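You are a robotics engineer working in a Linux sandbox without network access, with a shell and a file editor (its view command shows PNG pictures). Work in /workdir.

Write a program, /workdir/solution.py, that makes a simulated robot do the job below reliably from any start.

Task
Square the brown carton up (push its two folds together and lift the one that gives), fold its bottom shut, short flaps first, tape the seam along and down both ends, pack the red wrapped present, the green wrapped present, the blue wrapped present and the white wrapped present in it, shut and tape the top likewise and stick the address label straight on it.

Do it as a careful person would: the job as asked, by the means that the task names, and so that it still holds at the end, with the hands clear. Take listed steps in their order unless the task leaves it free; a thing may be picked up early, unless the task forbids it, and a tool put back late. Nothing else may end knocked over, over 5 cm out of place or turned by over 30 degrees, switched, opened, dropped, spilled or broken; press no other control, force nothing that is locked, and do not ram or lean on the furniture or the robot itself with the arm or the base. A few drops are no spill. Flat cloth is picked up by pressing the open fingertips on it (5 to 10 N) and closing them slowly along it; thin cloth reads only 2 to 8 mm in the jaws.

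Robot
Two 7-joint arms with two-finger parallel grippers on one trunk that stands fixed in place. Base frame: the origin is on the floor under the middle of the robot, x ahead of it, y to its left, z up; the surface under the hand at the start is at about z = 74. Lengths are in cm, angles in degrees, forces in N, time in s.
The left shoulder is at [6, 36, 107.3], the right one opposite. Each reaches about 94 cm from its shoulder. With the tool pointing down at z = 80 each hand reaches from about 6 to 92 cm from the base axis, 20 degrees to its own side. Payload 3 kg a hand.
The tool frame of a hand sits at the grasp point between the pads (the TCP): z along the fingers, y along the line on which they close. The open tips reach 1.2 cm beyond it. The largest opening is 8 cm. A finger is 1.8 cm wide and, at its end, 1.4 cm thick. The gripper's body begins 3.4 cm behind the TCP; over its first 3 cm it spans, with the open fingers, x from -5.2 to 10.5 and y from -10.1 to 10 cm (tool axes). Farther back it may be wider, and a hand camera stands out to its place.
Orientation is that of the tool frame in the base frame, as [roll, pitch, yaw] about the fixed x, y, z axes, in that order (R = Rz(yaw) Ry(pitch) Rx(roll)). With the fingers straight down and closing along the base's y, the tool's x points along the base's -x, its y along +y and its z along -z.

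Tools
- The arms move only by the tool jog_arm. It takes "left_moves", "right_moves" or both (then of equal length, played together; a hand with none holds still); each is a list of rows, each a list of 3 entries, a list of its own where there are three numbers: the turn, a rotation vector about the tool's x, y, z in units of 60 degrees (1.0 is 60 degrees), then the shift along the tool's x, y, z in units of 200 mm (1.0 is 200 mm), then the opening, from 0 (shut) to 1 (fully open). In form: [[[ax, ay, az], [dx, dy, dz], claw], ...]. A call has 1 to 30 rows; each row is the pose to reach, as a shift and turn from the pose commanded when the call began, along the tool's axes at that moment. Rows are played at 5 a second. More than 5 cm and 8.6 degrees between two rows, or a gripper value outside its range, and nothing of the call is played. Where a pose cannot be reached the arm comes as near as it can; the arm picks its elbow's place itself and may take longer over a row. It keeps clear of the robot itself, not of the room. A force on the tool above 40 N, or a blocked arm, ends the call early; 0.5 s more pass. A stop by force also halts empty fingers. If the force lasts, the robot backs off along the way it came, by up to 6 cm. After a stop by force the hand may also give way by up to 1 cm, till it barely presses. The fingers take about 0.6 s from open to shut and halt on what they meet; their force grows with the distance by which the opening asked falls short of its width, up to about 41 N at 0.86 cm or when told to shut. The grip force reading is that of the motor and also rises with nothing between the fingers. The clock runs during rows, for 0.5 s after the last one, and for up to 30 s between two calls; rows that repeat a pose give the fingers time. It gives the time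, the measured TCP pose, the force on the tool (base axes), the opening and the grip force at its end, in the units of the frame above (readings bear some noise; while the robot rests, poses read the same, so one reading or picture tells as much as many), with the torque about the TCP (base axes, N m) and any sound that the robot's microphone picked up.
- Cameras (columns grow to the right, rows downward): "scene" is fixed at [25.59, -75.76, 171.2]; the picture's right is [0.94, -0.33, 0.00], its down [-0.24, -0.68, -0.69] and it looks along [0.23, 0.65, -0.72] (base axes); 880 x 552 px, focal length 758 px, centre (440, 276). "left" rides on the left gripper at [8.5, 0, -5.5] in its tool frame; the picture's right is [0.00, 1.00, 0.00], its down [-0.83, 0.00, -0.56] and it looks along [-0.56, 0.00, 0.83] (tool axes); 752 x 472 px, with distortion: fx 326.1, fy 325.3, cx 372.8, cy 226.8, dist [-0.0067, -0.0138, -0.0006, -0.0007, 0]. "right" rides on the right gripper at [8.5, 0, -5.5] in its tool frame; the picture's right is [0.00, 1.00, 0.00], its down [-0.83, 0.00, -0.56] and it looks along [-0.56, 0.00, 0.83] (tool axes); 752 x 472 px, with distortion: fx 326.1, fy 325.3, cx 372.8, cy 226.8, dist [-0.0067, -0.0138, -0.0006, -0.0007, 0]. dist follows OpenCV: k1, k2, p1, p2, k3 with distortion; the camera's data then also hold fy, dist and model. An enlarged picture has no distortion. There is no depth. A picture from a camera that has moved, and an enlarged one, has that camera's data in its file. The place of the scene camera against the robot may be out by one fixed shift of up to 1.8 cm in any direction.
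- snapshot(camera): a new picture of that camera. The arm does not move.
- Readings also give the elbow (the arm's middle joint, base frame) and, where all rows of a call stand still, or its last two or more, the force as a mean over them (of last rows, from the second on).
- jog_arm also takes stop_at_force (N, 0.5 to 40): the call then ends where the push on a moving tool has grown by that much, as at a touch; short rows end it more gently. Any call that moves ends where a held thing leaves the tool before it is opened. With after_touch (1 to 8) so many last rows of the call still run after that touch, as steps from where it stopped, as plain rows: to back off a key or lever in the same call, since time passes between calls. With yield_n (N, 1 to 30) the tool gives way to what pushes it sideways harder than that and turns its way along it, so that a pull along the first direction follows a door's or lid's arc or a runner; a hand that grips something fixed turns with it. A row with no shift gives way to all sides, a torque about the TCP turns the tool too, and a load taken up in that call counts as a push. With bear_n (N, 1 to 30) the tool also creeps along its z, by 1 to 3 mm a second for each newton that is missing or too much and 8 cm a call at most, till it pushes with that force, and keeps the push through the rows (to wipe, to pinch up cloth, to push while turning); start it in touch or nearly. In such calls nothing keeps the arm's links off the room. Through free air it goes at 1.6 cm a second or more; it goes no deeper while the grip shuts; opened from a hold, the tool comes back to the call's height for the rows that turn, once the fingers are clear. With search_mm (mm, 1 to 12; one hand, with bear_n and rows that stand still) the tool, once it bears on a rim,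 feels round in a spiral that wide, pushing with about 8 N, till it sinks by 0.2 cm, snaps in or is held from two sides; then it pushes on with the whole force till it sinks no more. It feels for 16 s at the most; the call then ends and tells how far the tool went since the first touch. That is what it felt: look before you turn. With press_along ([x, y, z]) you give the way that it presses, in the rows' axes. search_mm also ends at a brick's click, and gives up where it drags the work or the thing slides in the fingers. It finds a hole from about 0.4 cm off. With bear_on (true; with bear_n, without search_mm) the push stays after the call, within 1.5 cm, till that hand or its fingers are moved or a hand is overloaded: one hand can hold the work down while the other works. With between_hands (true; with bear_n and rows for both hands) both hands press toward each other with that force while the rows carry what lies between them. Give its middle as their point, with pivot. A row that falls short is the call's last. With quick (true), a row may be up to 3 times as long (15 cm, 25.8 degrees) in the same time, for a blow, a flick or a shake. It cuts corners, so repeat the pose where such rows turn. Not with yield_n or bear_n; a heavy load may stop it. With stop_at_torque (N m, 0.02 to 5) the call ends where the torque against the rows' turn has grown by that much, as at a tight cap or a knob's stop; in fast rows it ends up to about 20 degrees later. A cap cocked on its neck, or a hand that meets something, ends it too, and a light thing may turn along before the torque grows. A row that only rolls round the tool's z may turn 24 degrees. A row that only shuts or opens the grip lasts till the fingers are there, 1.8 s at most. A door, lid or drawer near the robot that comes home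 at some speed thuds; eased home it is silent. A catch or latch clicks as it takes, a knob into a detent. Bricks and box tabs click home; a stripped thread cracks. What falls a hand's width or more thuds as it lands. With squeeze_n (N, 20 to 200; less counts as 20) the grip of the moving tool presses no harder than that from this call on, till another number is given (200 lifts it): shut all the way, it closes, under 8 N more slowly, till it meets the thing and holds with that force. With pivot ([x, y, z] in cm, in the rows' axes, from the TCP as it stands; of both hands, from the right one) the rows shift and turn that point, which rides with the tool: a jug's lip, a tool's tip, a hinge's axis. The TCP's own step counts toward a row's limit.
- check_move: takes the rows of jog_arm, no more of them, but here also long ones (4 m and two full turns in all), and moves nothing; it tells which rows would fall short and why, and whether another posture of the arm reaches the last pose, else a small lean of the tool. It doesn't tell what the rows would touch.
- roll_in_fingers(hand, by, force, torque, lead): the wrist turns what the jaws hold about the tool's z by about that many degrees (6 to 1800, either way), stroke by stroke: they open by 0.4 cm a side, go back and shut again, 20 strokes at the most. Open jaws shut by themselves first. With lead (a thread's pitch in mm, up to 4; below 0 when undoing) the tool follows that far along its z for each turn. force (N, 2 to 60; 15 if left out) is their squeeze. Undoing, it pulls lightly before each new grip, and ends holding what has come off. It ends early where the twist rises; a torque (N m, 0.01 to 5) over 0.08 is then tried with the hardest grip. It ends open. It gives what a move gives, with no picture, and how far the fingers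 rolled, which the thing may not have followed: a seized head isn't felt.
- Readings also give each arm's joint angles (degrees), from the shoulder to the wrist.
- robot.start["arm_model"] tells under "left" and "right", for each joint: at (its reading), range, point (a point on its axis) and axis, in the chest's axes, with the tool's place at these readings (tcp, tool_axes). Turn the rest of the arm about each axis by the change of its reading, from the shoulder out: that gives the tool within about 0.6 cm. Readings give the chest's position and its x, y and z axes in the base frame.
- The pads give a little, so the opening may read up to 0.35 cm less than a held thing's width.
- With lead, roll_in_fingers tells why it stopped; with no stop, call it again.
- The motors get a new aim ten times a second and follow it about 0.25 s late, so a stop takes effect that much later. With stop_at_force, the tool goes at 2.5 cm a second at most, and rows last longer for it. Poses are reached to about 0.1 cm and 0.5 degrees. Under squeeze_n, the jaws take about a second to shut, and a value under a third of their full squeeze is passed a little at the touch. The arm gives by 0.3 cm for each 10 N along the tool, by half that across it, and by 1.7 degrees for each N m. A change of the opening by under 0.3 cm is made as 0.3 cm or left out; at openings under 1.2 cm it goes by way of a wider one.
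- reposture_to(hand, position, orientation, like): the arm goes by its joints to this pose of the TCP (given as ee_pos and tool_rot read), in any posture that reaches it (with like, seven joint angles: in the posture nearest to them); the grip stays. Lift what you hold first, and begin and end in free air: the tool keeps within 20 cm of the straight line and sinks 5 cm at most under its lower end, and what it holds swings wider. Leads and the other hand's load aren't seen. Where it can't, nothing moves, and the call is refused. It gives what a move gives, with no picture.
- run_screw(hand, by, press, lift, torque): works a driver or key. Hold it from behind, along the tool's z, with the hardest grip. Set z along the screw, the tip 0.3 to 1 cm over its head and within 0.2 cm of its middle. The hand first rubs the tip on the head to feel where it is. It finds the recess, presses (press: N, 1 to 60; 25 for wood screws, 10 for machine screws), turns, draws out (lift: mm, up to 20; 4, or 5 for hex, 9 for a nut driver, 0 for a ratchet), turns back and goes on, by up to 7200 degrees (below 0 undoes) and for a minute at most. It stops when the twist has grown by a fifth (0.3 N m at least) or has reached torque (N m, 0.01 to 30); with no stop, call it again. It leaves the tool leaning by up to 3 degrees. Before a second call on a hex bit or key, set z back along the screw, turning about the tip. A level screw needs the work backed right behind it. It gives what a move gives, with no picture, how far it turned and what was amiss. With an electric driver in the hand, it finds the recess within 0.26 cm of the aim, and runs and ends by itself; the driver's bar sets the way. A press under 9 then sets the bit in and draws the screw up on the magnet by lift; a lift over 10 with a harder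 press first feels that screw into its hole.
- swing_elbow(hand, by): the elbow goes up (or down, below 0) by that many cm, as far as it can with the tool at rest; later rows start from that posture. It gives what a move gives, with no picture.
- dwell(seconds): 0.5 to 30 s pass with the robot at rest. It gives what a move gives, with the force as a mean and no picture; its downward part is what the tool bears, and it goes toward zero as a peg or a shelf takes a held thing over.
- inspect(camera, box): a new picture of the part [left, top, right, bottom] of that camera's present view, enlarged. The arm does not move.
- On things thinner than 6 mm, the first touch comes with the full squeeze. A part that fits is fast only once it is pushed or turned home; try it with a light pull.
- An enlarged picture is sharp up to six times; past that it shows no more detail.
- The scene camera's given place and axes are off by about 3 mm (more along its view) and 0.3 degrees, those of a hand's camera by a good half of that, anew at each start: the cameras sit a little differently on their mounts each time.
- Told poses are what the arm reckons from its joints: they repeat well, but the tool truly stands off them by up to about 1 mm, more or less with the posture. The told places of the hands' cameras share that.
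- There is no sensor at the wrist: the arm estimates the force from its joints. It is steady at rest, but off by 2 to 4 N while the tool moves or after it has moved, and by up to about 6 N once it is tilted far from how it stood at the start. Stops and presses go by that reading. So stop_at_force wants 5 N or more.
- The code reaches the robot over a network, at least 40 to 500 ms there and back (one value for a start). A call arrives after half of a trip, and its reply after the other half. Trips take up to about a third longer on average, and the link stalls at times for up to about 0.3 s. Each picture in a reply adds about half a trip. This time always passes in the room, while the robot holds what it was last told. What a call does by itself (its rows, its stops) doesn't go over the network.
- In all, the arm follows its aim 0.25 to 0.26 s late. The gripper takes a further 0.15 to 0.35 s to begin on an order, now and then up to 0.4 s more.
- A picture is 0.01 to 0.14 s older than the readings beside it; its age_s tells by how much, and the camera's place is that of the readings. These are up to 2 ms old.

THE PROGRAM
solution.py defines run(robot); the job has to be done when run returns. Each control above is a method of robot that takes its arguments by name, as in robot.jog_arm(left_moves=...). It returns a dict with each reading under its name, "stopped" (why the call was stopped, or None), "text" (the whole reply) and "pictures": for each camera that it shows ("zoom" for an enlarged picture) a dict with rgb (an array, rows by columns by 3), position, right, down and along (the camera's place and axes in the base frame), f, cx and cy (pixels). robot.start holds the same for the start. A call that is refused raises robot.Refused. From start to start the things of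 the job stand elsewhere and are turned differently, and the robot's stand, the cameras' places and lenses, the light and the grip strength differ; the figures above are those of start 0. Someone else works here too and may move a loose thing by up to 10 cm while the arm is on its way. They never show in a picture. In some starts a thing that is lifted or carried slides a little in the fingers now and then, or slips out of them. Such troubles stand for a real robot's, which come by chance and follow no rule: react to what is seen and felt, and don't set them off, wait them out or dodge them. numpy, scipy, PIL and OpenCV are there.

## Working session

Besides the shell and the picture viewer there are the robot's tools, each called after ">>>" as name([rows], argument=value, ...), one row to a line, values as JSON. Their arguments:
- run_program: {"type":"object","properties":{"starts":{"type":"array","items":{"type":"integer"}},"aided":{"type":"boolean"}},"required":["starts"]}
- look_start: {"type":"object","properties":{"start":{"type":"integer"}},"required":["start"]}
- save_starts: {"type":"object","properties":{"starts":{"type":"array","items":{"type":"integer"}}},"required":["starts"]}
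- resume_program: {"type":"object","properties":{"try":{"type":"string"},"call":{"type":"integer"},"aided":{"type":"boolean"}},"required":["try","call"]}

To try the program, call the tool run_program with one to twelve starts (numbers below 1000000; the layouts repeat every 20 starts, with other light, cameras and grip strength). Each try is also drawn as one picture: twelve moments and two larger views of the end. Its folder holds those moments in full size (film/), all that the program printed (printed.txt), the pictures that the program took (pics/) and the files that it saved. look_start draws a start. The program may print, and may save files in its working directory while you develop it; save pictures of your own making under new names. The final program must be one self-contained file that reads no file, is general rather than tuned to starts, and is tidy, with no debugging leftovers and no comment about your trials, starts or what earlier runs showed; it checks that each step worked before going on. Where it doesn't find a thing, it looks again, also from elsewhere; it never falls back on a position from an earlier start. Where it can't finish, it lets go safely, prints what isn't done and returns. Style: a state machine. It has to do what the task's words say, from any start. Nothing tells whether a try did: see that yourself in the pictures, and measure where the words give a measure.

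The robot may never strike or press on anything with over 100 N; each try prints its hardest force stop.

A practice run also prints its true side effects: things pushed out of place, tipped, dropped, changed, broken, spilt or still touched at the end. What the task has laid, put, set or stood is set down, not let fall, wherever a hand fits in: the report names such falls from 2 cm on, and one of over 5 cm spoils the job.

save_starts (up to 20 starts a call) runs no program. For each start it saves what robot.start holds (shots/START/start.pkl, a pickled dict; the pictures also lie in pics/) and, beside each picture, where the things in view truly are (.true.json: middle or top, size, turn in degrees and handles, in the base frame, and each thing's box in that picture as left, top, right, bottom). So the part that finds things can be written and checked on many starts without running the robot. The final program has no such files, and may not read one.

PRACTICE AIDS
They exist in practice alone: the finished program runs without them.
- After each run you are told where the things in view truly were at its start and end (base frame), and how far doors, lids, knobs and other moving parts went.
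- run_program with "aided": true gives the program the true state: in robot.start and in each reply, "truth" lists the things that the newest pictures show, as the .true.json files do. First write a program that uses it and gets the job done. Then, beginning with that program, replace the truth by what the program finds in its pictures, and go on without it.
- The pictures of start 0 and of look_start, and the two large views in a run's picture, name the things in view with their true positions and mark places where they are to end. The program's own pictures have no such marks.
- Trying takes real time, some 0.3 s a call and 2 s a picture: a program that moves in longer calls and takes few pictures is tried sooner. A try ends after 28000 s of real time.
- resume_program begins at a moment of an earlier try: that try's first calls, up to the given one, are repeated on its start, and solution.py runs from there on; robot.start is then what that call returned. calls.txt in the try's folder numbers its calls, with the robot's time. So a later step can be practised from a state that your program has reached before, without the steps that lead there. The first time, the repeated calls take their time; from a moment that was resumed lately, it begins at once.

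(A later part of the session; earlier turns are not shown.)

>>> run_program(starts=[400,401,402,403,404,405,406,407,408,409], aided=false)

```text
start 400: the program ran to its end; ended at 794 s after 415 calls; force stops 0; side effects: none; picture: runs/101_start400/film.png
truly, at the start (base frame, cm): wrapped present middle [56.3, 33.1, 76.5], turned -129.0 degrees; brown carton inside top [61.7, 1.1, 81.8], turned -173.0 degrees; wrapped present middle [49.6, 25.7, 76.7], turned -136.0 degrees; wrapped present middle [50.0, 38.7, 76.2], turned -134.0 degrees; wrapped present middle [43.3, 31.3, 76.4], turned -127.0 degrees; address label middle [70.4, 24.5, 81.5], turned -90.0 degrees; brown carton back wall middle [47.4, -5.3, 75.1], turned to 178.0 degrees (shut 90.0, open 0.0); brown carton right wall middle [43.9, -5.7, 74.4], turned to 2.0 degrees (shut 90.0, open 0.0); brown carton back top flap middle [48.6, -14.1, 75.1], turned to 0.0 degrees (shut 90.0, open 0.0); brown carton back bottom flap middle [46.3, 3.5, 75.1], turned to 0.0 degrees (shut 90.0, open 0.0); brown carton right top flap middle [45.0, -14.2, 74.4], turned to -0.0 degrees (shut 90.0, open 0.0); brown carton right bottom flap middle [42.8, 2.7, 74.4], turned to -0.0 degrees (shut 90.0, open 0.0); brown carton front top flap middle [63.4, -12.2, 74.2], turned to 0.0 degrees (shut 90.0, open 0.0); brown carton left wall middle [65.8, -2.9, 74.8], turned to 2.0 degrees (shut 90.0, open 0.0); brown carton front bottom flap middle [61.1, 5.5, 74.2], turned to 0.0 degrees (shut 90.0, open 0.0); brown carton left top flap middle [66.9, -11.3, 74.8], turned to 0.0 degrees (shut 90.0, open 0.0)
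truly, at the end (base frame, cm): brown carton middle [56.9, 11.5, 79.2], turned 0.0 degrees; address label middle [57.0, 7.6, 84.5], turned -89.0 degrees; brown carton front top flap middle [56.9, 7.6, 84.3], turned to 90.3 degrees (shut 90.0, open 0.0); brown carton back top flap middle [57.6, -0.1, 84.3], turned to 90.2 degrees (shut 90.0, open 0.0); brown carton left top flap middle [49.9, 3.9, 83.9], turned to 90.0 degrees (shut 90.0, open 0.0); brown carton right top flap middle [64.7, 3.7, 83.9], turned to 90.0 degrees (shut 90.0, open 0.0); brown carton back wall middle [57.7, -3.9, 79.2], turned to 92.6 degrees (shut 90.0, open 0.0); brown carton left wall middle [46.1, 3.7, 79.2], turned to 87.4 degrees (shut 90.0, open 0.0); brown carton right wall middle [68.5, 3.9, 79.2], turned to 87.4 degrees (shut 90.0, open 0.0); red tape gun middle [58.9, -38.0, 76.9], turned 10.0 degrees; label feeder middle [73.0, 24.5, 77.7], turned -90.0 degrees; carton leaflet middle [89.5, -3.5, 87.3], turned -90.0 degrees; present board middle [49.8, 32.2, 74.4], turned -132.0 degrees
truly, parts that move: brown carton back wall turns from 90 (shut) to 0 (open) degrees: 178 at the start, 45 to 178 on the way, 92.6 at the end; brown carton right wall turns from 90 (shut) to 0 (open) degrees: 2 at the start, 2 to 135 on the way, 87.4 at the end; brown carton back top flap turns from 90 (shut) to 0 (open) degrees: 0 at the start, -124.4 to 90.3 on the way, 90.2 at the end; brown carton back bottom flap turns from 90 (shut) to 0 (open) degrees: 0 at the start, -12.6 to 90.3 on the way, 90 at the end; brown carton right top flap turns from 90 (shut) to 0 (open) degrees: -0 at the start, -0 to 119 on the way, 90 at the end; brown carton right bottom flap turns from 90 (shut) to 0 (open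) degrees: -0 at the start, -0 to 119.9 on the way, 89.7 at the end; brown carton front top flap turns from 90 (shut) to 0 (open) degrees: 0 at the start, -125.7 to 90.3 on the way, 90.3 at the end; brown carton left wall turns from 90 (shut) to 0 (open) degrees: 2 at the start, 2 to 135 on the way, 87.4 at the end
All done.

start 401: the program ran to its end; ended at 823 s after 409 calls; force stops 0; side effects: none; picture: runs/101_start401/film.png
truly, at the start (base frame, cm): brown carton middle [53.0, -2.3, 74.2], turned -99.0 degrees; wrapped present middle [45.2, 17.6, 76.5], turned 143.0 degrees; brown carton inside top [48.6, -1.6, 81.8], turned -99.0 degrees; wrapped present middle [37.6, 24.0, 76.7], turned 136.0 degrees; wrapped present middle [50.6, 24.0, 76.2], turned 138.0 degrees; wrapped present middle [43.0, 30.5, 76.4], turned 145.0 degrees; address label middle [64.3, 25.5, 81.5], turned -106.0 degrees; brown carton back wall middle [50.6, -17.1, 75.1], turned to 178.0 degrees (shut 90.0, open 0.0); brown carton back top flap middle [59.4, -18.5, 75.1], turned to 0.0 degrees (shut 90.0, open 0.0); brown carton right wall middle [50.1, -20.6, 74.4], turned to 2.0 degrees (shut 90.0, open 0.0); brown carton right top flap middle [58.4, -21.9, 74.4], turned to -0.0 degrees (shut 90.0, open 0.0); brown carton back bottom flap middle [41.9, -15.7, 75.1], turned to 0.0 degrees (shut 90.0, open 0.0); brown carton front top flap middle [61.8, -3.7, 74.2], turned to 0.0 degrees (shut 90.0, open 0.0); brown carton right bottom flap middle [41.7, -19.2, 74.4], turned to -0.0 degrees (shut 90.0, open 0.0); brown carton left wall middle [53.6, 1.2, 74.8], turned to 2.0 degrees (shut 90.0, open 0.0); brown carton left top flap middle [62.0, -0.2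, 74.8], turned to 0.0 degrees (shut 90.0, open 0.0)
truly, at the end (base frame, cm): brown carton middle [39.6, -3.0, 79.2], turned 29.0 degrees; address label middle [41.4, -6.7, 84.5], turned -62.0 degrees; brown carton front top flap middle [41.4, -6.4, 84.3], turned to 90.3 degrees (shut 90.0, open 0.0); brown carton back top flap middle [45.7, -12.9, 84.3], turned to 90.2 degrees (shut 90.0, open 0.0); brown carton left top flap middle [37.0, -13.0, 83.9], turned to 90.0 degrees (shut 90.0, open 0.0); brown carton right top flap middle [50.1, -6.3, 83.9], turned to 90.0 degrees (shut 90.0, open 0.0); brown carton back wall middle [47.5, -16.2, 79.2], turned to 92.6 degrees (shut 90.0, open 0.0); brown carton left wall middle [33.7, -15.0, 79.2], turned to 87.4 degrees (shut 90.0, open 0.0); brown carton right wall middle [53.4, -4.3, 79.2], turned to 87.4 degrees (shut 90.0, open 0.0); red tape gun middle [55.9, -45.7, 76.9], turned 26.0 degrees
truly, parts that move: brown carton back wall turns from 90 (shut) to 0 (open) degrees: 178 at the start, 45 to 178 on the way, 92.6 at the end; brown carton back top flap turns from 90 (shut) to 0 (open) degrees: 0 at the start, -124.9 to 90.3 on the way, 90.2 at the end; brown carton right wall turns from 90 (shut) to 0 (open) degrees: 2 at the start, 2 to 135 on the way, 87.4 at the end; brown carton right top flap turns from 90 (shut) to 0 (open) degrees: -0 at the start, -0 to 119.4 on the way, 90 at the end; brown carton back bottom flap turns from 90 (shut) to 0 (open) degrees: 0 at the start, -13.9 to 90.3 on the way, 90 at the end; brown carton front top flap turns from 90 (shut) to 0 (open) degrees: 0 at the start, -126.9 to 90.3 on the way, 90.3 at the end; brown carton right bottom flap turns from 90 (shut)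 to 0 (open) degrees: -0 at the start, -0 to 119.9 on the way, 89.7 at the end; brown carton left wall turns from 90 (shut) to 0 (open) degrees: 2 at the start, 2 to 135 on the way, 87.4 at the end
All done.

start 402: the program ran to its end; ended at 1149 s after 570 calls; force stops 1, the hardest at 40 N; side effects: none; picture: runs/101_start402/film.png
truly, at the start (base frame, cm): brown carton middle [52.7, -1.7, 74.2], turned -85.0 degrees; wrapped present middle [42.3, 19.1, 76.5], turned 93.0 degrees; brown carton inside top [48.3, -2.1, 81.8], turned -85.0 degrees; wrapped present middle [42.3, 29.1, 76.7], turned 86.0 degrees; wrapped present middle [50.7, 19.1, 76.2], turned 88.0 degrees; wrapped present middle [50.7, 29.1, 76.4], turned 95.0 degrees; address label middle [73.4, 28.8, 81.5], turned -113.0 degrees; present board middle [46.5, 24.1, 74.4], turned 90.0 degrees; brown carton front bottom flap middle [43.9, -2.5, 74.2], turned to 0.0 degrees (shut 90.0, open 0.0); brown carton left bottom flap middle [44.0, 1.0, 74.8], turned to 0.0 degrees (shut 90.0, open 0.0); brown carton left wall middle [52.4, 1.8, 74.8], turned to 2.0 degrees (shut 90.0, open 0.0); brown carton back bottom flap middle [45.2, -17.4, 75.1], turned to 0.0 degrees (shut 90.0, open 0.0); brown carton back wall middle [54.1, -16.7, 75.1], turned to 178.0 degrees (shut 90.0, open 0.0); brown carton right bottom flap middle [45.9, -20.9, 74.4], turned to -0.0 degrees (shut 90.0, open 0.0); brown carton right wall middle [54.4, -20.2, 74.4], turned to 2.0 degrees (shut 90.0, open 0.0); brown carton left top flap middle [60.9, 2.5, 74.8], turned to 0.0 degrees (shut 90.0, open 0.0)
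truly, at the end (base frame, cm): brown carton middle [57.3, 5.4, 79.2], turned 0.0 degrees; address label middle [57.1, 1.5, 84.5], turned -90.0 degrees; brown carton front top flap middle [57.3, 1.6, 84.3], turned to 90.1 degrees (shut 90.0, open 0.0); brown carton back top flap middle [57.9, -6.1, 84.3], turned to 90.2 degrees (shut 90.0, open 0.0); brown carton left top flap middle [50.2, -2.1, 83.9], turned to 89.9 degrees (shut 90.0, open 0.0); brown carton right top flap middle [64.9, -2.5, 83.9], turned to 89.9 degrees (shut 90.0, open 0.0); brown carton back wall middle [57.8, -10.0, 79.2], turned to 92.5 degrees (shut 90.0, open 0.0); brown carton left wall middle [46.4, -2.2, 79.2], turned to 87.5 degrees (shut 90.0, open 0.0); brown carton right wall middle [68.7, -2.3, 79.2], turned to 87.5 degrees (shut 90.0, open 0.0); red tape gun middle [61.0, -35.4, 76.9], turned 10.0 degrees; present board middle [46.5, 24.1, 74.4], turned 90.0 degrees
truly, parts that move: brown carton front bottom flap turns from 90 (shut) to 0 (open) degrees: 0 at the start, -5.4 to 90.3 on the way, 90 at the end; brown carton left bottom flap turns from 90 (shut) to 0 (open) degrees: 0 at the start, 0 to 122 on the way, 89.7 at the end; brown carton left wall turns from 90 (shut) to 0 (open) degrees: 2 at the start, 2 to 134.2 on the way, 87.5 at the end; brown carton back bottom flap turns from 90 (shut) to 0 (open) degrees: 0 at the start, -11 to 90.3 on the way, 90 at the end; brown carton back wall turns from 90 (shut) to 0 (open) degrees: 178 at the start, 45.8 to 178 on the way, 92.5 at the end; brown carton right bottom flap turns from 90 (shut) to 0 (open) degrees: -0 at the start, -0 to 118 on the way, 89.7 at the end; brown carton right wall turns from 90 (shut) to 0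 (open) degrees: 2 at the start, 2 to 134.2 on the way, 87.5 at the end; brown carton left top flap turns from 90 (shut) to 0 (open) degrees: 0 at the start, -0.1 to 119.2 on the way, 89.9 at the end
tape: stopped in row 10 (right hand): the held thing left the tool
fetch_gun: the tape gun had to be moved
fetch_gun: stopped in row 4 (right hand): the force on the tool passed its limit at 40 N (the readings are from after the stop)
fetch_gun: the tape gun had to be moved
fetch_gun: the tape gun had to be moved
pack: stopped in row 8 (left hand): the held thing left the tool
tape: the roller missed the lid
All done.

start 403: the program ran to its end; ended at 802 s after 396 calls; force stops 0; side effects: none; picture: runs/101_start403/film.png
truly, at the start (base frame, cm): brown carton middle [68.6, 6.0, 74.2], turned -87.0 degrees; wrapped present middle [55.0, 27.5, 76.5], turned 93.0 degrees; brown carton inside top [64.2, 5.8, 81.8], turned -87.0 degrees; wrapped present middle [55.1, 37.5, 76.7], turned 86.0 degrees; wrapped present middle [63.4, 27.4, 76.2], turned 88.0 degrees; wrapped present middle [63.5, 37.4, 76.4], turned 95.0 degrees; address label middle [83.7, 26.4, 81.5], turned -79.0 degrees; brown carton back wall middle [69.3, -9.0, 75.1], turned to 178.0 degrees (shut 90.0, open 0.0); brown carton back top flap middle [78.2, -8.5, 75.1], turned to 0.0 degrees (shut 90.0, open 0.0); brown carton right wall middle [69.5, -12.5, 74.4], turned to 2.0 degrees (shut 90.0, open 0.0); brown carton back bottom flap middle [60.4, -9.4, 75.1], turned to 0.0 degrees (shut 90.0, open 0.0); brown carton right top flap middle [78.0, -12.1, 74.4], turned to -0.0 degrees (shut 90.0, open 0.0); brown carton left wall middle [68.5, 9.5, 74.8], turned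 to 2.0 degrees (shut 90.0, open 0.0); brown carton right bottom flap middle [61.0, -12.9, 74.4], turned to -0.0 degrees (shut 90.0, open 0.0); brown carton front top flap middle [77.5, 6.4, 74.2], turned to 0.0 degrees (shut 90.0, open 0.0); brown carton front bottom flap middle [59.7, 5.6, 74.2], turned to 0.0 degrees (shut 90.0, open 0.0)
truly, at the end (base frame, cm): brown carton middle [59.0, 7.7, 79.2], turned 0.0 degrees; address label middle [58.7, 3.8, 84.5], turned -90.0 degrees; brown carton front top flap middle [59.0, 3.9, 84.3], turned to 90.3 degrees (shut 90.0, open 0.0); brown carton back top flap middle [59.4, -3.8, 84.3], turned to 90.2 degrees (shut 90.0, open 0.0); brown carton left top flap middle [51.8, 0.1, 83.9], turned to 90.0 degrees (shut 90.0, open 0.0); brown carton right top flap middle [66.6, 0.0, 83.9], turned to 90.0 degrees (shut 90.0, open 0.0); brown carton back wall middle [59.4, -7.6, 79.2], turned to 91.6 degrees (shut 90.0, open 0.0); brown carton left wall middle [48.0, 0.0, 79.2], turned to 88.4 degrees (shut 90.0, open 0.0); brown carton right wall middle [70.4, 0.1, 79.2], turned to 88.4 degrees (shut 90.0, open 0.0); brown carton back bottom flap middle [59.4, -3.8, 74.2], turned to 90.0 degrees (shut 90.0, open 0.0); red tape gun middle [70.2, -32.1, 76.9], turned -6.0 degrees
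truly, parts that move: brown carton back wall turns from 90 (shut) to 0 (open) degrees: 178 at the start, 45 to 178 on the way, 91.6 at the end; brown carton back top flap turns from 90 (shut) to 0 (open) degrees: 0 at the start, -125.9 to 90.3 on the way, 90.2 at the end; brown carton right wall turns from 90 (shut) to 0 (open) degrees: 2 at the start, 2 to 135 on the way, 88.4 at the end; brown carton back bottom flap turns from 90 (shut) to 0 (open) degrees: 0 at the start, -15.8 to 90.3 on the way, 90 at the end; brown carton right top flap turns from 90 (shut) to 0 (open) degrees: -0 at the start, -0 to 120.1 on the way, 90 at the end; brown carton left wall turns from 90 (shut) to 0 (open) degrees: 2 at the start, 2 to 135 on the way, 88.4 at the end; brown carton right bottom flap turns from 90 (shut) to 0 (open) degrees: -0 at the start, -0 to 116.7 on the way, 89.7 at the end; brown carton front top flap turns from 90 (shut) to 0 (open) degrees: 0 at the start, -126.8 to 90.3 on the way, 90.3 at the end
All done.

start 404: the program ran to its end; ended at 1006 s after 547 calls; force stops 0; side effects: none; picture: runs/101_start404/film.png
truly, at the start (base frame, cm): brown carton middle [57.1, -10.6, 74.2], turned -75.0 degrees; wrapped present middle [45.0, 24.7, 76.5], turned -9.0 degrees; brown carton inside top [52.8, -11.8, 81.8], turned -75.0 degrees; wrapped present middle [54.8, 22.6, 76.7], turned -16.0 degrees; wrapped present middle [43.3, 16.5, 76.2], turned -14.0 degrees; wrapped present middle [53.1, 14.4, 76.4], turned -7.0 degrees; address label middle [73.9, 22.5, 81.5], turned -91.0 degrees; present board middle [49.0, 19.5, 74.4], turned -12.0 degrees; brown carton back wall middle [61.0, -25.1, 75.1], turned to 178.0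 degrees (shut 90.0, open 0.0); brown carton back bottom flap middle [52.4, -27.4, 75.1], turned to 0.0 degrees (shut 90.0, open 0.0); brown carton right wall middle [61.9, -28.5, 74.4], turned to 2.0 degrees (shut 90.0, open 0.0); brown carton right bottom flap middle [53.6, -30.7, 74.4], turned to -0.0 degrees (shut 90.0, open 0.0); brown carton back top flap middle [69.5, -22.8, 75.1], turned to 0.0 degrees (shut 90.0, open 0.0); brown carton front bottom flap middle [48.5, -12.9, 74.2], turned to 0.0 degrees (shut 90.0, open 0.0); brown carton left wall middle [56.2, -7.2, 74.8], turned to 2.0 degrees (shut 90.0, open 0.0); brown carton right top flap middle [70.1, -26.3, 74.4], turned to -0.0 degrees (shut 90.0, open 0.0)
truly, at the end (base frame, cm): brown carton middle [45.0, -10.4, 79.2], turned 26.0 degrees; address label middle [46.4, -14.5, 84.5], turned -64.0 degrees; brown carton front top flap middle [46.7, -13.8, 84.3], turned to 90.3 degrees (shut 90.0, open 0.0); brown carton right top flap middle [55.4, -14.1, 83.9], turned to 90.0 degrees (shut 90.0, open 0.0); brown carton back top flap middle [50.6, -20.5, 84.3], turned to 90.2 degrees (shut 90.0, open 0.0); brown carton left top flap middle [41.9, -20.2, 83.9], turned to 90.0 degrees (shut 90.0, open 0.0); brown carton right wall middle [58.7, -12.3, 79.2], turned to 87.4 degrees (shut 90.0, open 0.0); brown carton back wall middle [52.3, -23.9, 79.2], turned to 92.6 degrees (shut 90.0, open 0.0); brown carton left wall middle [38.6, -22.0, 79.2], turned to 87.4 degrees (shut 90.0, open 0.0); present board middle [49.0, 19.5, 74.4], turned -12.0 degrees; red tape gun middle [60.5, -48.1, 76.9], turned 16.0 degrees
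truly, parts that move: brown carton back wall turns from 90 (shut) to 0 (open) degrees: 178 at the start, 45.2 to 178 on the way, 92.6 at the end; brown carton back bottom flap turns from 90 (shut) to 0 (open) degrees: 0 at the start, -15.6 to 90.3 on the way, 90 at the end; brown carton right wall turns from 90 (shut) to 0 (open) degrees: 2 at the start, 2 to 134.8 on the way, 87.4 at the end; brown carton right bottom flap turns from 90 (shut) to 0 (open) degrees: -0 at the start, -0 to 119.2 on the way, 89.7 at the end; brown carton back top flap turns from 90 (shut) to 0 (open) degrees: 0 at the start, -125.2 to 90.3 on the way, 90.2 at the end; brown carton front bottom flap turns from 90 (shut) to 0 (open) degrees: 0 at the start, -0.8 to 90.3 on the way, 90 at the end; brown carton left wall turns from 90 (shut) to 0 (open) degrees: 2 at the start, 2 to 134.8 on the way, 87.4 at the end; brown carton right top flap turns from 90 (shut) to 0 (open) degrees: -0 at the start, -0 to 118.6 on the way, 90 at the end
tape: stopped in row 12 (right hand): the held thing left the tool
fetch_gun: the tape gun had to be moved
pack: stopped in row 6 (left hand): the held thing left the tool
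All done.

start 405: the program ran to its end; ended at 1429 s after 680 calls; force stops 0; side effects: none; picture: runs/101_start405/film.png
truly, at the start (base frame, cm): brown carton middle [52.6, -7.0, 74.2], turned -71.0 degrees; wrapped present middle [53.8, 29.3, 76.5], turned -63.0 degrees; brown carton inside top [48.4, -8.4, 81.8], turned -71.0 degrees; wrapped present middle [57.9, 20.2, 76.7], turned -70.0 degrees; wrapped present middle [46.1, 25.9, 76.2], turned -68.0 degrees; wrapped present middle [50.2, 16.8, 76.4], turned -61.0 degrees; address label middle [71.0, 25.5, 81.5], turned -76.0 degrees; brown carton back top flap middle [65.9, -18.2, 75.1], turned to 0.0 degrees (shut 90.0, open 0.0); carton leaflet middle [88.4, -8.4, 87.3], turned -98.0 degrees; brown carton right top flap middle [66.7, -21.7, 74.4], turned to -0.0 degrees (shut 90.0, open 0.0); brown carton front top flap middle [61.0, -4.1, 74.2], turned to 0.0 degrees (shut 90.0, open 0.0); present board middle [52.0, 23.0, 74.4], turned -66.0 degrees; brown carton back wall middle [57.5, -21.1, 75.1], turned to 178.0 degrees (shut 90.0, open 0.0); brown carton left top flap middle [59.5, -0.9, 74.8], turned to 0.0 degrees (shut 90.0, open 0.0); brown carton right wall middle [58.7, -24.5, 74.4], turned to 2.0 degrees (shut 90.0, open 0.0); brown carton left wall middle [51.5, -3.7, 74.8], turned to 2.0 degrees (shut 90.0, open 0.0)
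truly, at the end (base frame, cm): brown carton middle [45.4, 0.5, 79.2], turned 21.0 degrees; address label middle [46.9, -3.0, 84.5], turned -68.0 degrees; brown carton front top flap middle [46.8, -3.0, 84.3], turned to 90.3 degrees (shut 90.0, open 0.0); brown carton back top flap middle [50.2, -10.0, 84.3], turned to 90.2 degrees (shut 90.0, open 0.0); brown carton left top flap middle [41.6, -9.1, 83.9], turned to 90.0 degrees (shut 90.0, open 0.0); brown carton right top flap middle [55.4, -4.0, 83.9], turned to 90.0 degrees (shut 90.0, open 0.0); brown carton back wall middle [51.6, -13.5, 79.2], turned to 92.6 degrees (shut 90.0, open 0.0); brown carton left wall middle [38.1, -10.6, 79.2], turned to 87.4 degrees (shut 90.0, open 0.0); brown carton right wall middle [58.9, -2.4, 79.2], turned to 87.4 degrees (shut 90.0, open 0.0); red tape gun middle [61.0, -42.5, 76.9], turned 14.0 degrees
truly, parts that move: brown carton back top flap turns from 90 (shut) to 0 (open) degrees: 0 at the start, -124.8 to 90.3 on the way, 90.2 at the end; brown carton right top flap turns from 90 (shut) to 0 (open) degrees: -0 at the start, -0 to 120.5 on the way, 90 at the end; brown carton front top flap turns from 90 (shut) to 0 (open) degrees: 0 at the start, -126.9 to 90.3 on the way, 90.3 at the end; brown carton back wall turns from 90 (shut) to 0 (open) degrees: 178 at the start, 45.2 to 178 on the way, 92.6 at the end; brown carton left top flap turns from 90 (shut) to 0 (open) degrees: 0 at the start, 0 to 119.5 on the way, 90 at the end; brown carton right wall turns from 90 (shut) to 0 (open) degrees: 2 at the start, 2 to 134.8 on the way, 87.4 at the end; brown carton left wall turns from 90 (shut) to 0 (open) degrees: 2 at the start, 2 to 134.8 on the way, 87.4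 at the end; brown carton back bottom flap turns from 90 (shut) to 0 (open) degrees: 0 at the start, -13.9 to 90.3 on the way, 90 at the end
pack: stopped in row 2 (left hand): the held thing left the tool
pack: the green present lay too close to the carton
pack: stopped in row 9 (left hand): the held thing left the tool
pack: the white present lay too close to the carton
take_gun: stopped in row 11 (right hand): the held thing left the tool
fetch_gun: the tape gun had to be moved
All done.

start 406: the program ran to its end; ended at 776 s after 422 calls; force stops 0; side effects: none; picture: runs/101_start406/film.png
truly, at the start (base frame, cm): brown carton middle [47.6, -9.4, 74.2], turned -63.0 degrees; wrapped present middle [37.7, 16.4, 76.5], turned 97.0 degrees; brown carton inside top [43.7, -11.5, 81.8], turned -63.0 degrees; wrapped present middle [37.0, 26.4, 76.7], turned 90.0 degrees; wrapped present middle [46.1, 17.1, 76.2], turned 92.0 degrees; wrapped present middle [45.3, 27.0, 76.4], turned 99.0 degrees; address label middle [65.1, 25.2, 81.5], turned -78.0 degrees; label feeder middle [67.7, 25.8, 77.7], turned -78.0 degrees; carton leaflet middle [84.9, -6.3, 87.3], turned -88.0 degrees; brown carton back top flap middle [62.4, -18.6, 75.1], turned to 0.0 degrees (shut 90.0, open 0.0); brown carton right top flap middle [63.7, -21.9, 74.4], turned to -0.0 degrees (shut 90.0, open 0.0); brown carton back wall middle [54.5, -22.7, 75.1], turned to 178.0 degrees (shut 90.0, open 0.0); brown carton front top flap middle [55.5, -5.3, 74.2], turned to 0.0 degrees (shut 90.0, open 0.0); present board middle [41.5, 21.7, 74.4], turned 94.0 degrees; brown carton right wall middle [56.2, -25.8, 74.4], turned to 2.0 degrees (shut 90.0, open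 0.0); brown carton left top flap middle [53.5, -2.4, 74.8], turned to 0.0 degrees (shut 90.0, open 0.0)
truly, at the end (base frame, cm): brown carton middle [48.4, -13.0, 79.2], turned 17.0 degrees; address label middle [49.4, -17.0, 84.5], turned -73.0 degrees; brown carton front top flap middle [49.5, -16.7, 84.3], turned to 90.3 degrees (shut 90.0, open 0.0); brown carton right top flap middle [58.0, -18.3, 83.9], turned to 90.0 degrees (shut 90.0, open 0.0); brown carton left top flap middle [43.8, -22.2, 83.9], turned to 90.0 degrees (shut 90.0, open 0.0); brown carton back top flap middle [52.4, -23.9, 84.3], turned to 90.2 degrees (shut 90.0, open 0.0); brown carton right wall middle [61.7, -17.0, 79.2], turned to 87.4 degrees (shut 90.0, open 0.0); red tape gun middle [57.5, -46.1, 76.9], turned 25.0 degrees; brown carton left wall middle [40.2, -23.5, 79.2], turned to 87.4 degrees (shut 90.0, open 0.0); brown carton back wall middle [53.5, -27.5, 79.2], turned to 92.6 degrees (shut 90.0, open 0.0); present board middle [41.5, 21.7, 74.4], turned 94.0 degrees; carton leaflet middle [84.9, -6.3, 87.3], turned -88.0 degrees; label feeder middle [67.7, 25.8, 77.7], turned -78.0 degrees
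truly, parts that move: brown carton back top flap turns from 90 (shut) to 0 (open) degrees: 0 at the start, -124.8 to 90.3 on the way, 90.2 at the end; brown carton right top flap turns from 90 (shut) to 0 (open) degrees: -0 at the start, -0 to 118.6 on the way, 90 at the end; brown carton back wall turns from 90 (shut) to 0 (open) degrees: 178 at the start, 45 to 178 on the way, 92.6 at the end; brown carton front top flap turns from 90 (shut) to 0 (open) degrees: 0 at the start, -126.4 to 90.3 on the way, 90.3 at the end; brown carton right wall turns from 90 (shut) to 0 (open) degrees: 2 at the start, 2 to 135 on the way, 87.4 at the end; brown carton left top flap turns from 90 (shut) to 0 (open) degrees: 0 at the start, -0.9 to 118.3 on the way, 90 at the end; brown carton back bottom flap turns from 90 (shut) to 0 (open) degrees: 0 at the start, -13.5 to 90.3 on the way, 90 at the end; brown carton right bottom flap turns from 90 (shut) to 0 (open) degrees: -0 at the start, -0 to 117.9 on the way, 89.7 at the end
All done.

start 407: the program ran to its end; ended at 839 s after 422 calls; force stops 0; side effects: none; picture: runs/101_start407/film.png
truly, at the start (base frame, cm): brown carton middle [65.4, -2.5, 74.2], turned -116.0 degrees; wrapped present middle [60.7, 30.6, 76.5], turned -101.0 degrees; brown carton inside top [61.4, -0.6, 81.8], turned -116.0 degrees; wrapped present middle [58.2, 20.9, 76.7], turned -108.0 degrees; wrapped present middle [52.5, 32.7, 76.2], turned -106.0 degrees; wrapped present middle [50.1, 23.0, 76.4], turned -99.0 degrees; address label middle [75.4, 19.5, 81.5], turned -90.0 degrees; present board middle [55.4, 26.8, 74.4], turned -104.0 degrees; brown carton back wall middle [58.8, -16.0, 75.1], turned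 to 178.0 degrees (shut 90.0, open 0.0); brown carton right wall middle [57.3, -19.2, 74.4], turned to 2.0 degrees (shut 90.0, open 0.0); brown carton left bottom flap middle [59.3, 4.4, 74.8], turned to 0.0 degrees (shut 90.0, open 0.0); brown carton back bottom flap middle [50.8, -12.1, 75.1], turned to 0.0 degrees (shut 90.0, open 0.0); brown carton back top flap middle [66.8, -19.9, 75.1], turned to 0.0 degrees (shut 90.0, open 0.0); brown carton right bottom flap middle [49.6, -15.4, 74.4], turned to -0.0 degrees (shut 90.0, open 0.0); brown carton right top flap middle [64.9, -22.9, 74.4], turned to -0.0 degrees (shut 90.0, open 0.0); brown carton front bottom flap middle [57.4, 1.4, 74.2], turned to 0.0 degrees (shut 90.0, open 0.0)
truly, at the end (base frame, cm): brown carton middle [58.7, 5.9, 79.2], turned 0.0 degrees; address label middle [58.5, 2.2, 84.5], turned -90.0 degrees; brown carton front top flap middle [58.7, 2.1, 84.3], turned to 90.3 degrees (shut 90.0, open 0.0); brown carton back top flap middle [59.4, -5.6, 84.3], turned to 90.0 degrees (shut 90.0, open 0.0); brown carton left top flap middle [51.7, -1.6, 83.9], turned to 90.0 degrees (shut 90.0, open 0.0); brown carton right top flap middle [66.4, -1.8, 83.9], turned to 90.0 degrees (shut 90.0, open 0.0); brown carton back wall middle [59.4, -9.4, 79.2], turned to 92.6 degrees (shut 90.0, open 0.0); brown carton left wall middle [47.9, -1.8, 79.2], turned to 87.4 degrees (shut 90.0, open 0.0); brown carton right wall middle [70.2, -1.7, 79.2], turned to 87.4 degrees (shut 90.0, open 0.0); red tape gun middle [63.6, -42.8, 76.9], turned 10.0 degrees; label feeder middle [78.0, 19.5, 77.7], turned -90.0 degrees; present board middle [55.4, 26.8, 74.4], turned -104.0 degrees; carton leaflet middle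 [94.5, -8.5, 87.3], turned -90.0 degrees
truly, parts that move: brown carton back wall turns from 90 (shut) to 0 (open) degrees: 178 at the start, 45 to 178 on the way, 92.6 at the end; brown carton right wall turns from 90 (shut) to 0 (open) degrees: 2 at the start, 2 to 135 on the way, 87.4 at the end; brown carton left bottom flap turns from 90 (shut) to 0 (open) degrees: 0 at the start, 0 to 119.9 on the way, 89.7 at the end; brown carton back bottom flap turns from 90 (shut) to 0 (open) degrees: 0 at the start, -15.7 to 90.3 on the way, 90 at the end; brown carton back top flap turns from 90 (shut) to 0 (open) degrees: 0 at the start, -125 to 90.3 on the way, 90 at the end; brown carton right bottom flap turns from 90 (shut) to 0 (open) degrees: -0 at the start, -0 to 117.7 on the way, 89.7 at the end; brown carton right top flap turns from 90 (shut) to 0 (open) degrees: -0 at the start, -0 to 117.8 on the way, 90 at the end; brown carton front bottom flap turns from 90 (shut) to 0 (open) degrees: 0 at the start, -5.2 to 90.3 on the way, 90 at the end
All done.

start 408: the program ran to its end; ended at 849 s after 417 calls; force stops 0; side effects: none; picture: runs/101_start408/film.png
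truly, at the start (base frame, cm): brown carton middle [51.9, -9.2, 74.2], turned -114.0 degrees; wrapped present middle [37.4, 21.9, 76.5], turned 6.0 degrees; brown carton inside top [47.9, -7.4, 81.8], turned -114.0 degrees; wrapped present middle [47.4, 22.4, 76.7], turned -1.0 degrees; wrapped present middle [37.8, 13.5, 76.2], turned 1.0 degrees; wrapped present middle [47.8, 14.0, 76.4], turned 8.0 degrees; address label middle [65.8, 24.2, 81.5], turned -72.0 degrees; brown carton front top flap middle [60.0, -12.9, 74.2], turned to 0.0 degrees (shut 90.0, open 0.0); brown carton left top flap middle [61.1, -9.5, 74.8], turned to 0.0 degrees (shut 90.0, open 0.0); brown carton back top flap middle [53.9, -26.5, 75.1], turned to 0.0 degrees (shut 90.0, open 0.0); brown carton left wall middle [53.4, -6.0, 74.8], turned to 2.0 degrees (shut 90.0, open 0.0); brown carton back wall middle [45.8, -22.9, 75.1], turned to 178.0 degrees (shut 90.0, open 0.0); brown carton right top flap middle [52.1, -29.6, 74.4], turned to -0.0 degrees (shut 90.0, open 0.0); carton leaflet middle [82.5, -14.8, 87.3], turned -77.0 degrees; brown carton right wall middle [44.3, -26.1, 74.4], turned to 2.0 degrees (shut 90.0, open 0.0); label feeder middle [68.3, 25.0, 77.7], turned -72.0 degrees
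truly, at the end (base frame, cm): brown carton middle [49.6, -15.4, 79.2], turned 13.0 degrees; address label middle [50.7, -19.4, 84.5], turned -76.0 degrees; brown carton front top flap middle [50.5, -19.1, 84.3], turned to 90.3 degrees (shut 90.0, open 0.0); brown carton right top flap middle [58.9, -21.3, 83.9], turned to 90.0 degrees (shut 90.0, open 0.0); brown carton left top flap middle [44.5, -24.3, 83.9], turned to 90.0 degrees (shut 90.0, open 0.0); red tape gun middle [47.7, -45.4, 76.9], turned 8.0 degrees; brown carton back top flap middle [52.9, -26.5, 84.3], turned to 90.1 degrees (shut 90.0, open 0.0); brown carton right wall middle [62.6, -20.2, 79.2], turned to 87.4 degrees (shut 90.0, open 0.0); brown carton back wall middle [53.8, -30.2, 79.2], turned to 92.6 degrees (shut 90.0, open 0.0); present board middle [42.6, 18.0, 74.4], turned 3.0 degrees; brown carton left wall middle [40.8, -25.3, 79.2], turned to 87.4 degrees (shut 90.0, open 0.0); carton leaflet middle [83.0, -14.7, 87.3], turned -78.0 degrees; label feeder middle [68.3, 25.0, 77.7], turned -72.0 degrees
truly, parts that move: brown carton front top flap turns from 90 (shut) to 0 (open) degrees: 0 at the start, -125.9 to 90.3 on the way, 90.3 at the end; brown carton left top flap turns from 90 (shut) to 0 (open) degrees: 0 at the start, -0.7 to 119.6 on the way, 90 at the end; brown carton back top flap turns from 90 (shut) to 0 (open) degrees: 0 at the start, -125.7 to 90.3 on the way, 90.1 at the end; brown carton left wall turns from 90 (shut) to 0 (open) degrees: 2 at the start, 2 to 135 on the way, 87.4 at the end; brown carton back wall turns from 90 (shut) to 0 (open) degrees: 178 at the start, 45 to 178 on the way, 92.6 at the end; brown carton right top flap turns from 90 (shut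) to 0 (open) degrees: -0 at the start, -0 to 117.8 on the way, 90 at the end; brown carton right wall turns from 90 (shut) to 0 (open) degrees: 2 at the start, 2 to 135 on the way, 87.4 at the end; brown carton back bottom flap turns from 90 (shut) to 0 (open) degrees: 0 at the start, -15.5 to 90.3 on the way, 90 at the end
All done.

start 409: the program ran to its end; ended at 804 s after 402 calls; force stops 0; side effects: none; picture: runs/101_start409/film.png
truly, at the start (base frame, cm): brown carton middle [63.3, -9.0, 74.2], turned -108.0 degrees; wrapped present middle [48.6, 24.2, 76.5], turned -6.0 degrees; brown carton inside top [59.0, -7.6, 81.8], turned -108.0 degrees; wrapped present middle [58.5, 22.7, 76.7], turned -13.0 degrees; wrapped present middle [47.3, 15.9, 76.2], turned -11.0 degrees; wrapped present middle [57.2, 14.4, 76.4], turned -4.0 degrees; address label middle [77.8, 20.1, 81.5], turned -79.0 degrees; brown carton back top flap middle [67.0, -26.0, 75.1], turned to 0.0 degrees (shut 90.0, open 0.0); brown carton back wall middle [58.6, -23.2, 75.1], turned to 178.0 degrees (shut 90.0, open 0.0); present board middle [52.9, 19.3, 74.4], turned -9.0 degrees; brown carton front top flap middle [71.7, -11.8, 74.2], turned to 0.0 degrees (shut 90.0, open 0.0); brown carton back bottom flap middle [50.1, -20.5, 75.1], turned to 0.0 degrees (shut 90.0, open 0.0); brown carton left top flap middle [72.4, -8.3, 74.8], turned to 0.0 degrees (shut 90.0, open 0.0); brown carton left wall middle [64.4, -5.7, 74.8], turned to 2.0 degrees (shut 90.0, open 0.0); label feeder middle [80.3, 20.6, 77.7], turned -79.0 degrees; brown carton front bottom flap middle [54.8, -6.2, 74.2], turned to 0.0 degrees (shut 90.0, open 0.0)
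truly, at the end (base frame, cm): brown carton middle [52.7, -15.1, 79.2], turned 11.0 degrees; address label middle [53.4, -19.1, 84.5], turned -79.0 degrees; brown carton front top flap middle [53.4, -18.9, 84.3], turned to 90.0 degrees (shut 90.0, open 0.0); brown carton right top flap middle [61.7, -21.3, 83.9], turned to 89.9 degrees (shut 90.0, open 0.0); brown carton left top flap middle [47.2, -23.8, 83.9], turned to 89.9 degrees (shut 90.0, open 0.0); brown carton back top flap middle [55.5, -26.3, 84.3], turned to 90.2 degrees (shut 90.0, open 0.0); brown carton right wall middle [65.5, -20.5, 79.2], turned to 87.4 degrees (shut 90.0, open 0.0); red tape gun middle [60.4, -46.7, 76.9], turned -10.0 degrees; present board middle [52.9, 19.3, 74.4], turned -9.0 degrees; brown carton back wall middle [56.3, -30.1, 79.2], turned to 92.6 degrees (shut 90.0, open 0.0); brown carton left wall middle [43.5, -24.7, 79.2], turned to 87.4 degrees (shut 90.0, open 0.0)
truly, parts that move: brown carton back top flap turns from 90 (shut) to 0 (open) degrees: 0 at the start, -124.7 to 90.3 on the way, 90.2 at the end; brown carton back wall turns from 90 (shut) to 0 (open) degrees: 178 at the start, 45 to 178 on the way, 92.6 at the end; brown carton front top flap turns from 90 (shut) to 0 (open) degrees: 0 at the start, -125.6 to 90.3 on the way, 90 at the end; brown carton back bottom flap turns from 90 (shut) to 0 (open) degrees: 0 at the start, -11.1 to 90.3 on the way, 90 at the end; brown carton left top flap turns from 90 (shut) to 0 (open) degrees: 0 at the start, -0.1 to 119.6 on the way, 89.9 at the end; brown carton left wall turns from 90 (shut) to 0 (open) degrees: 2 at the start, 2 to 135 on the way, 87.4 at the end; brown carton front bottom flap turns from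 90 (shut) to 0 (open) degrees: 0 at the start, -3.7 to 90.3 on the way, 90 at the end; brown carton left bottom flap turns from 90 (shut) to 0 (open) degrees: 0 at the start, 0 to 121.6 on the way, 89.7 at the end
All done.
```

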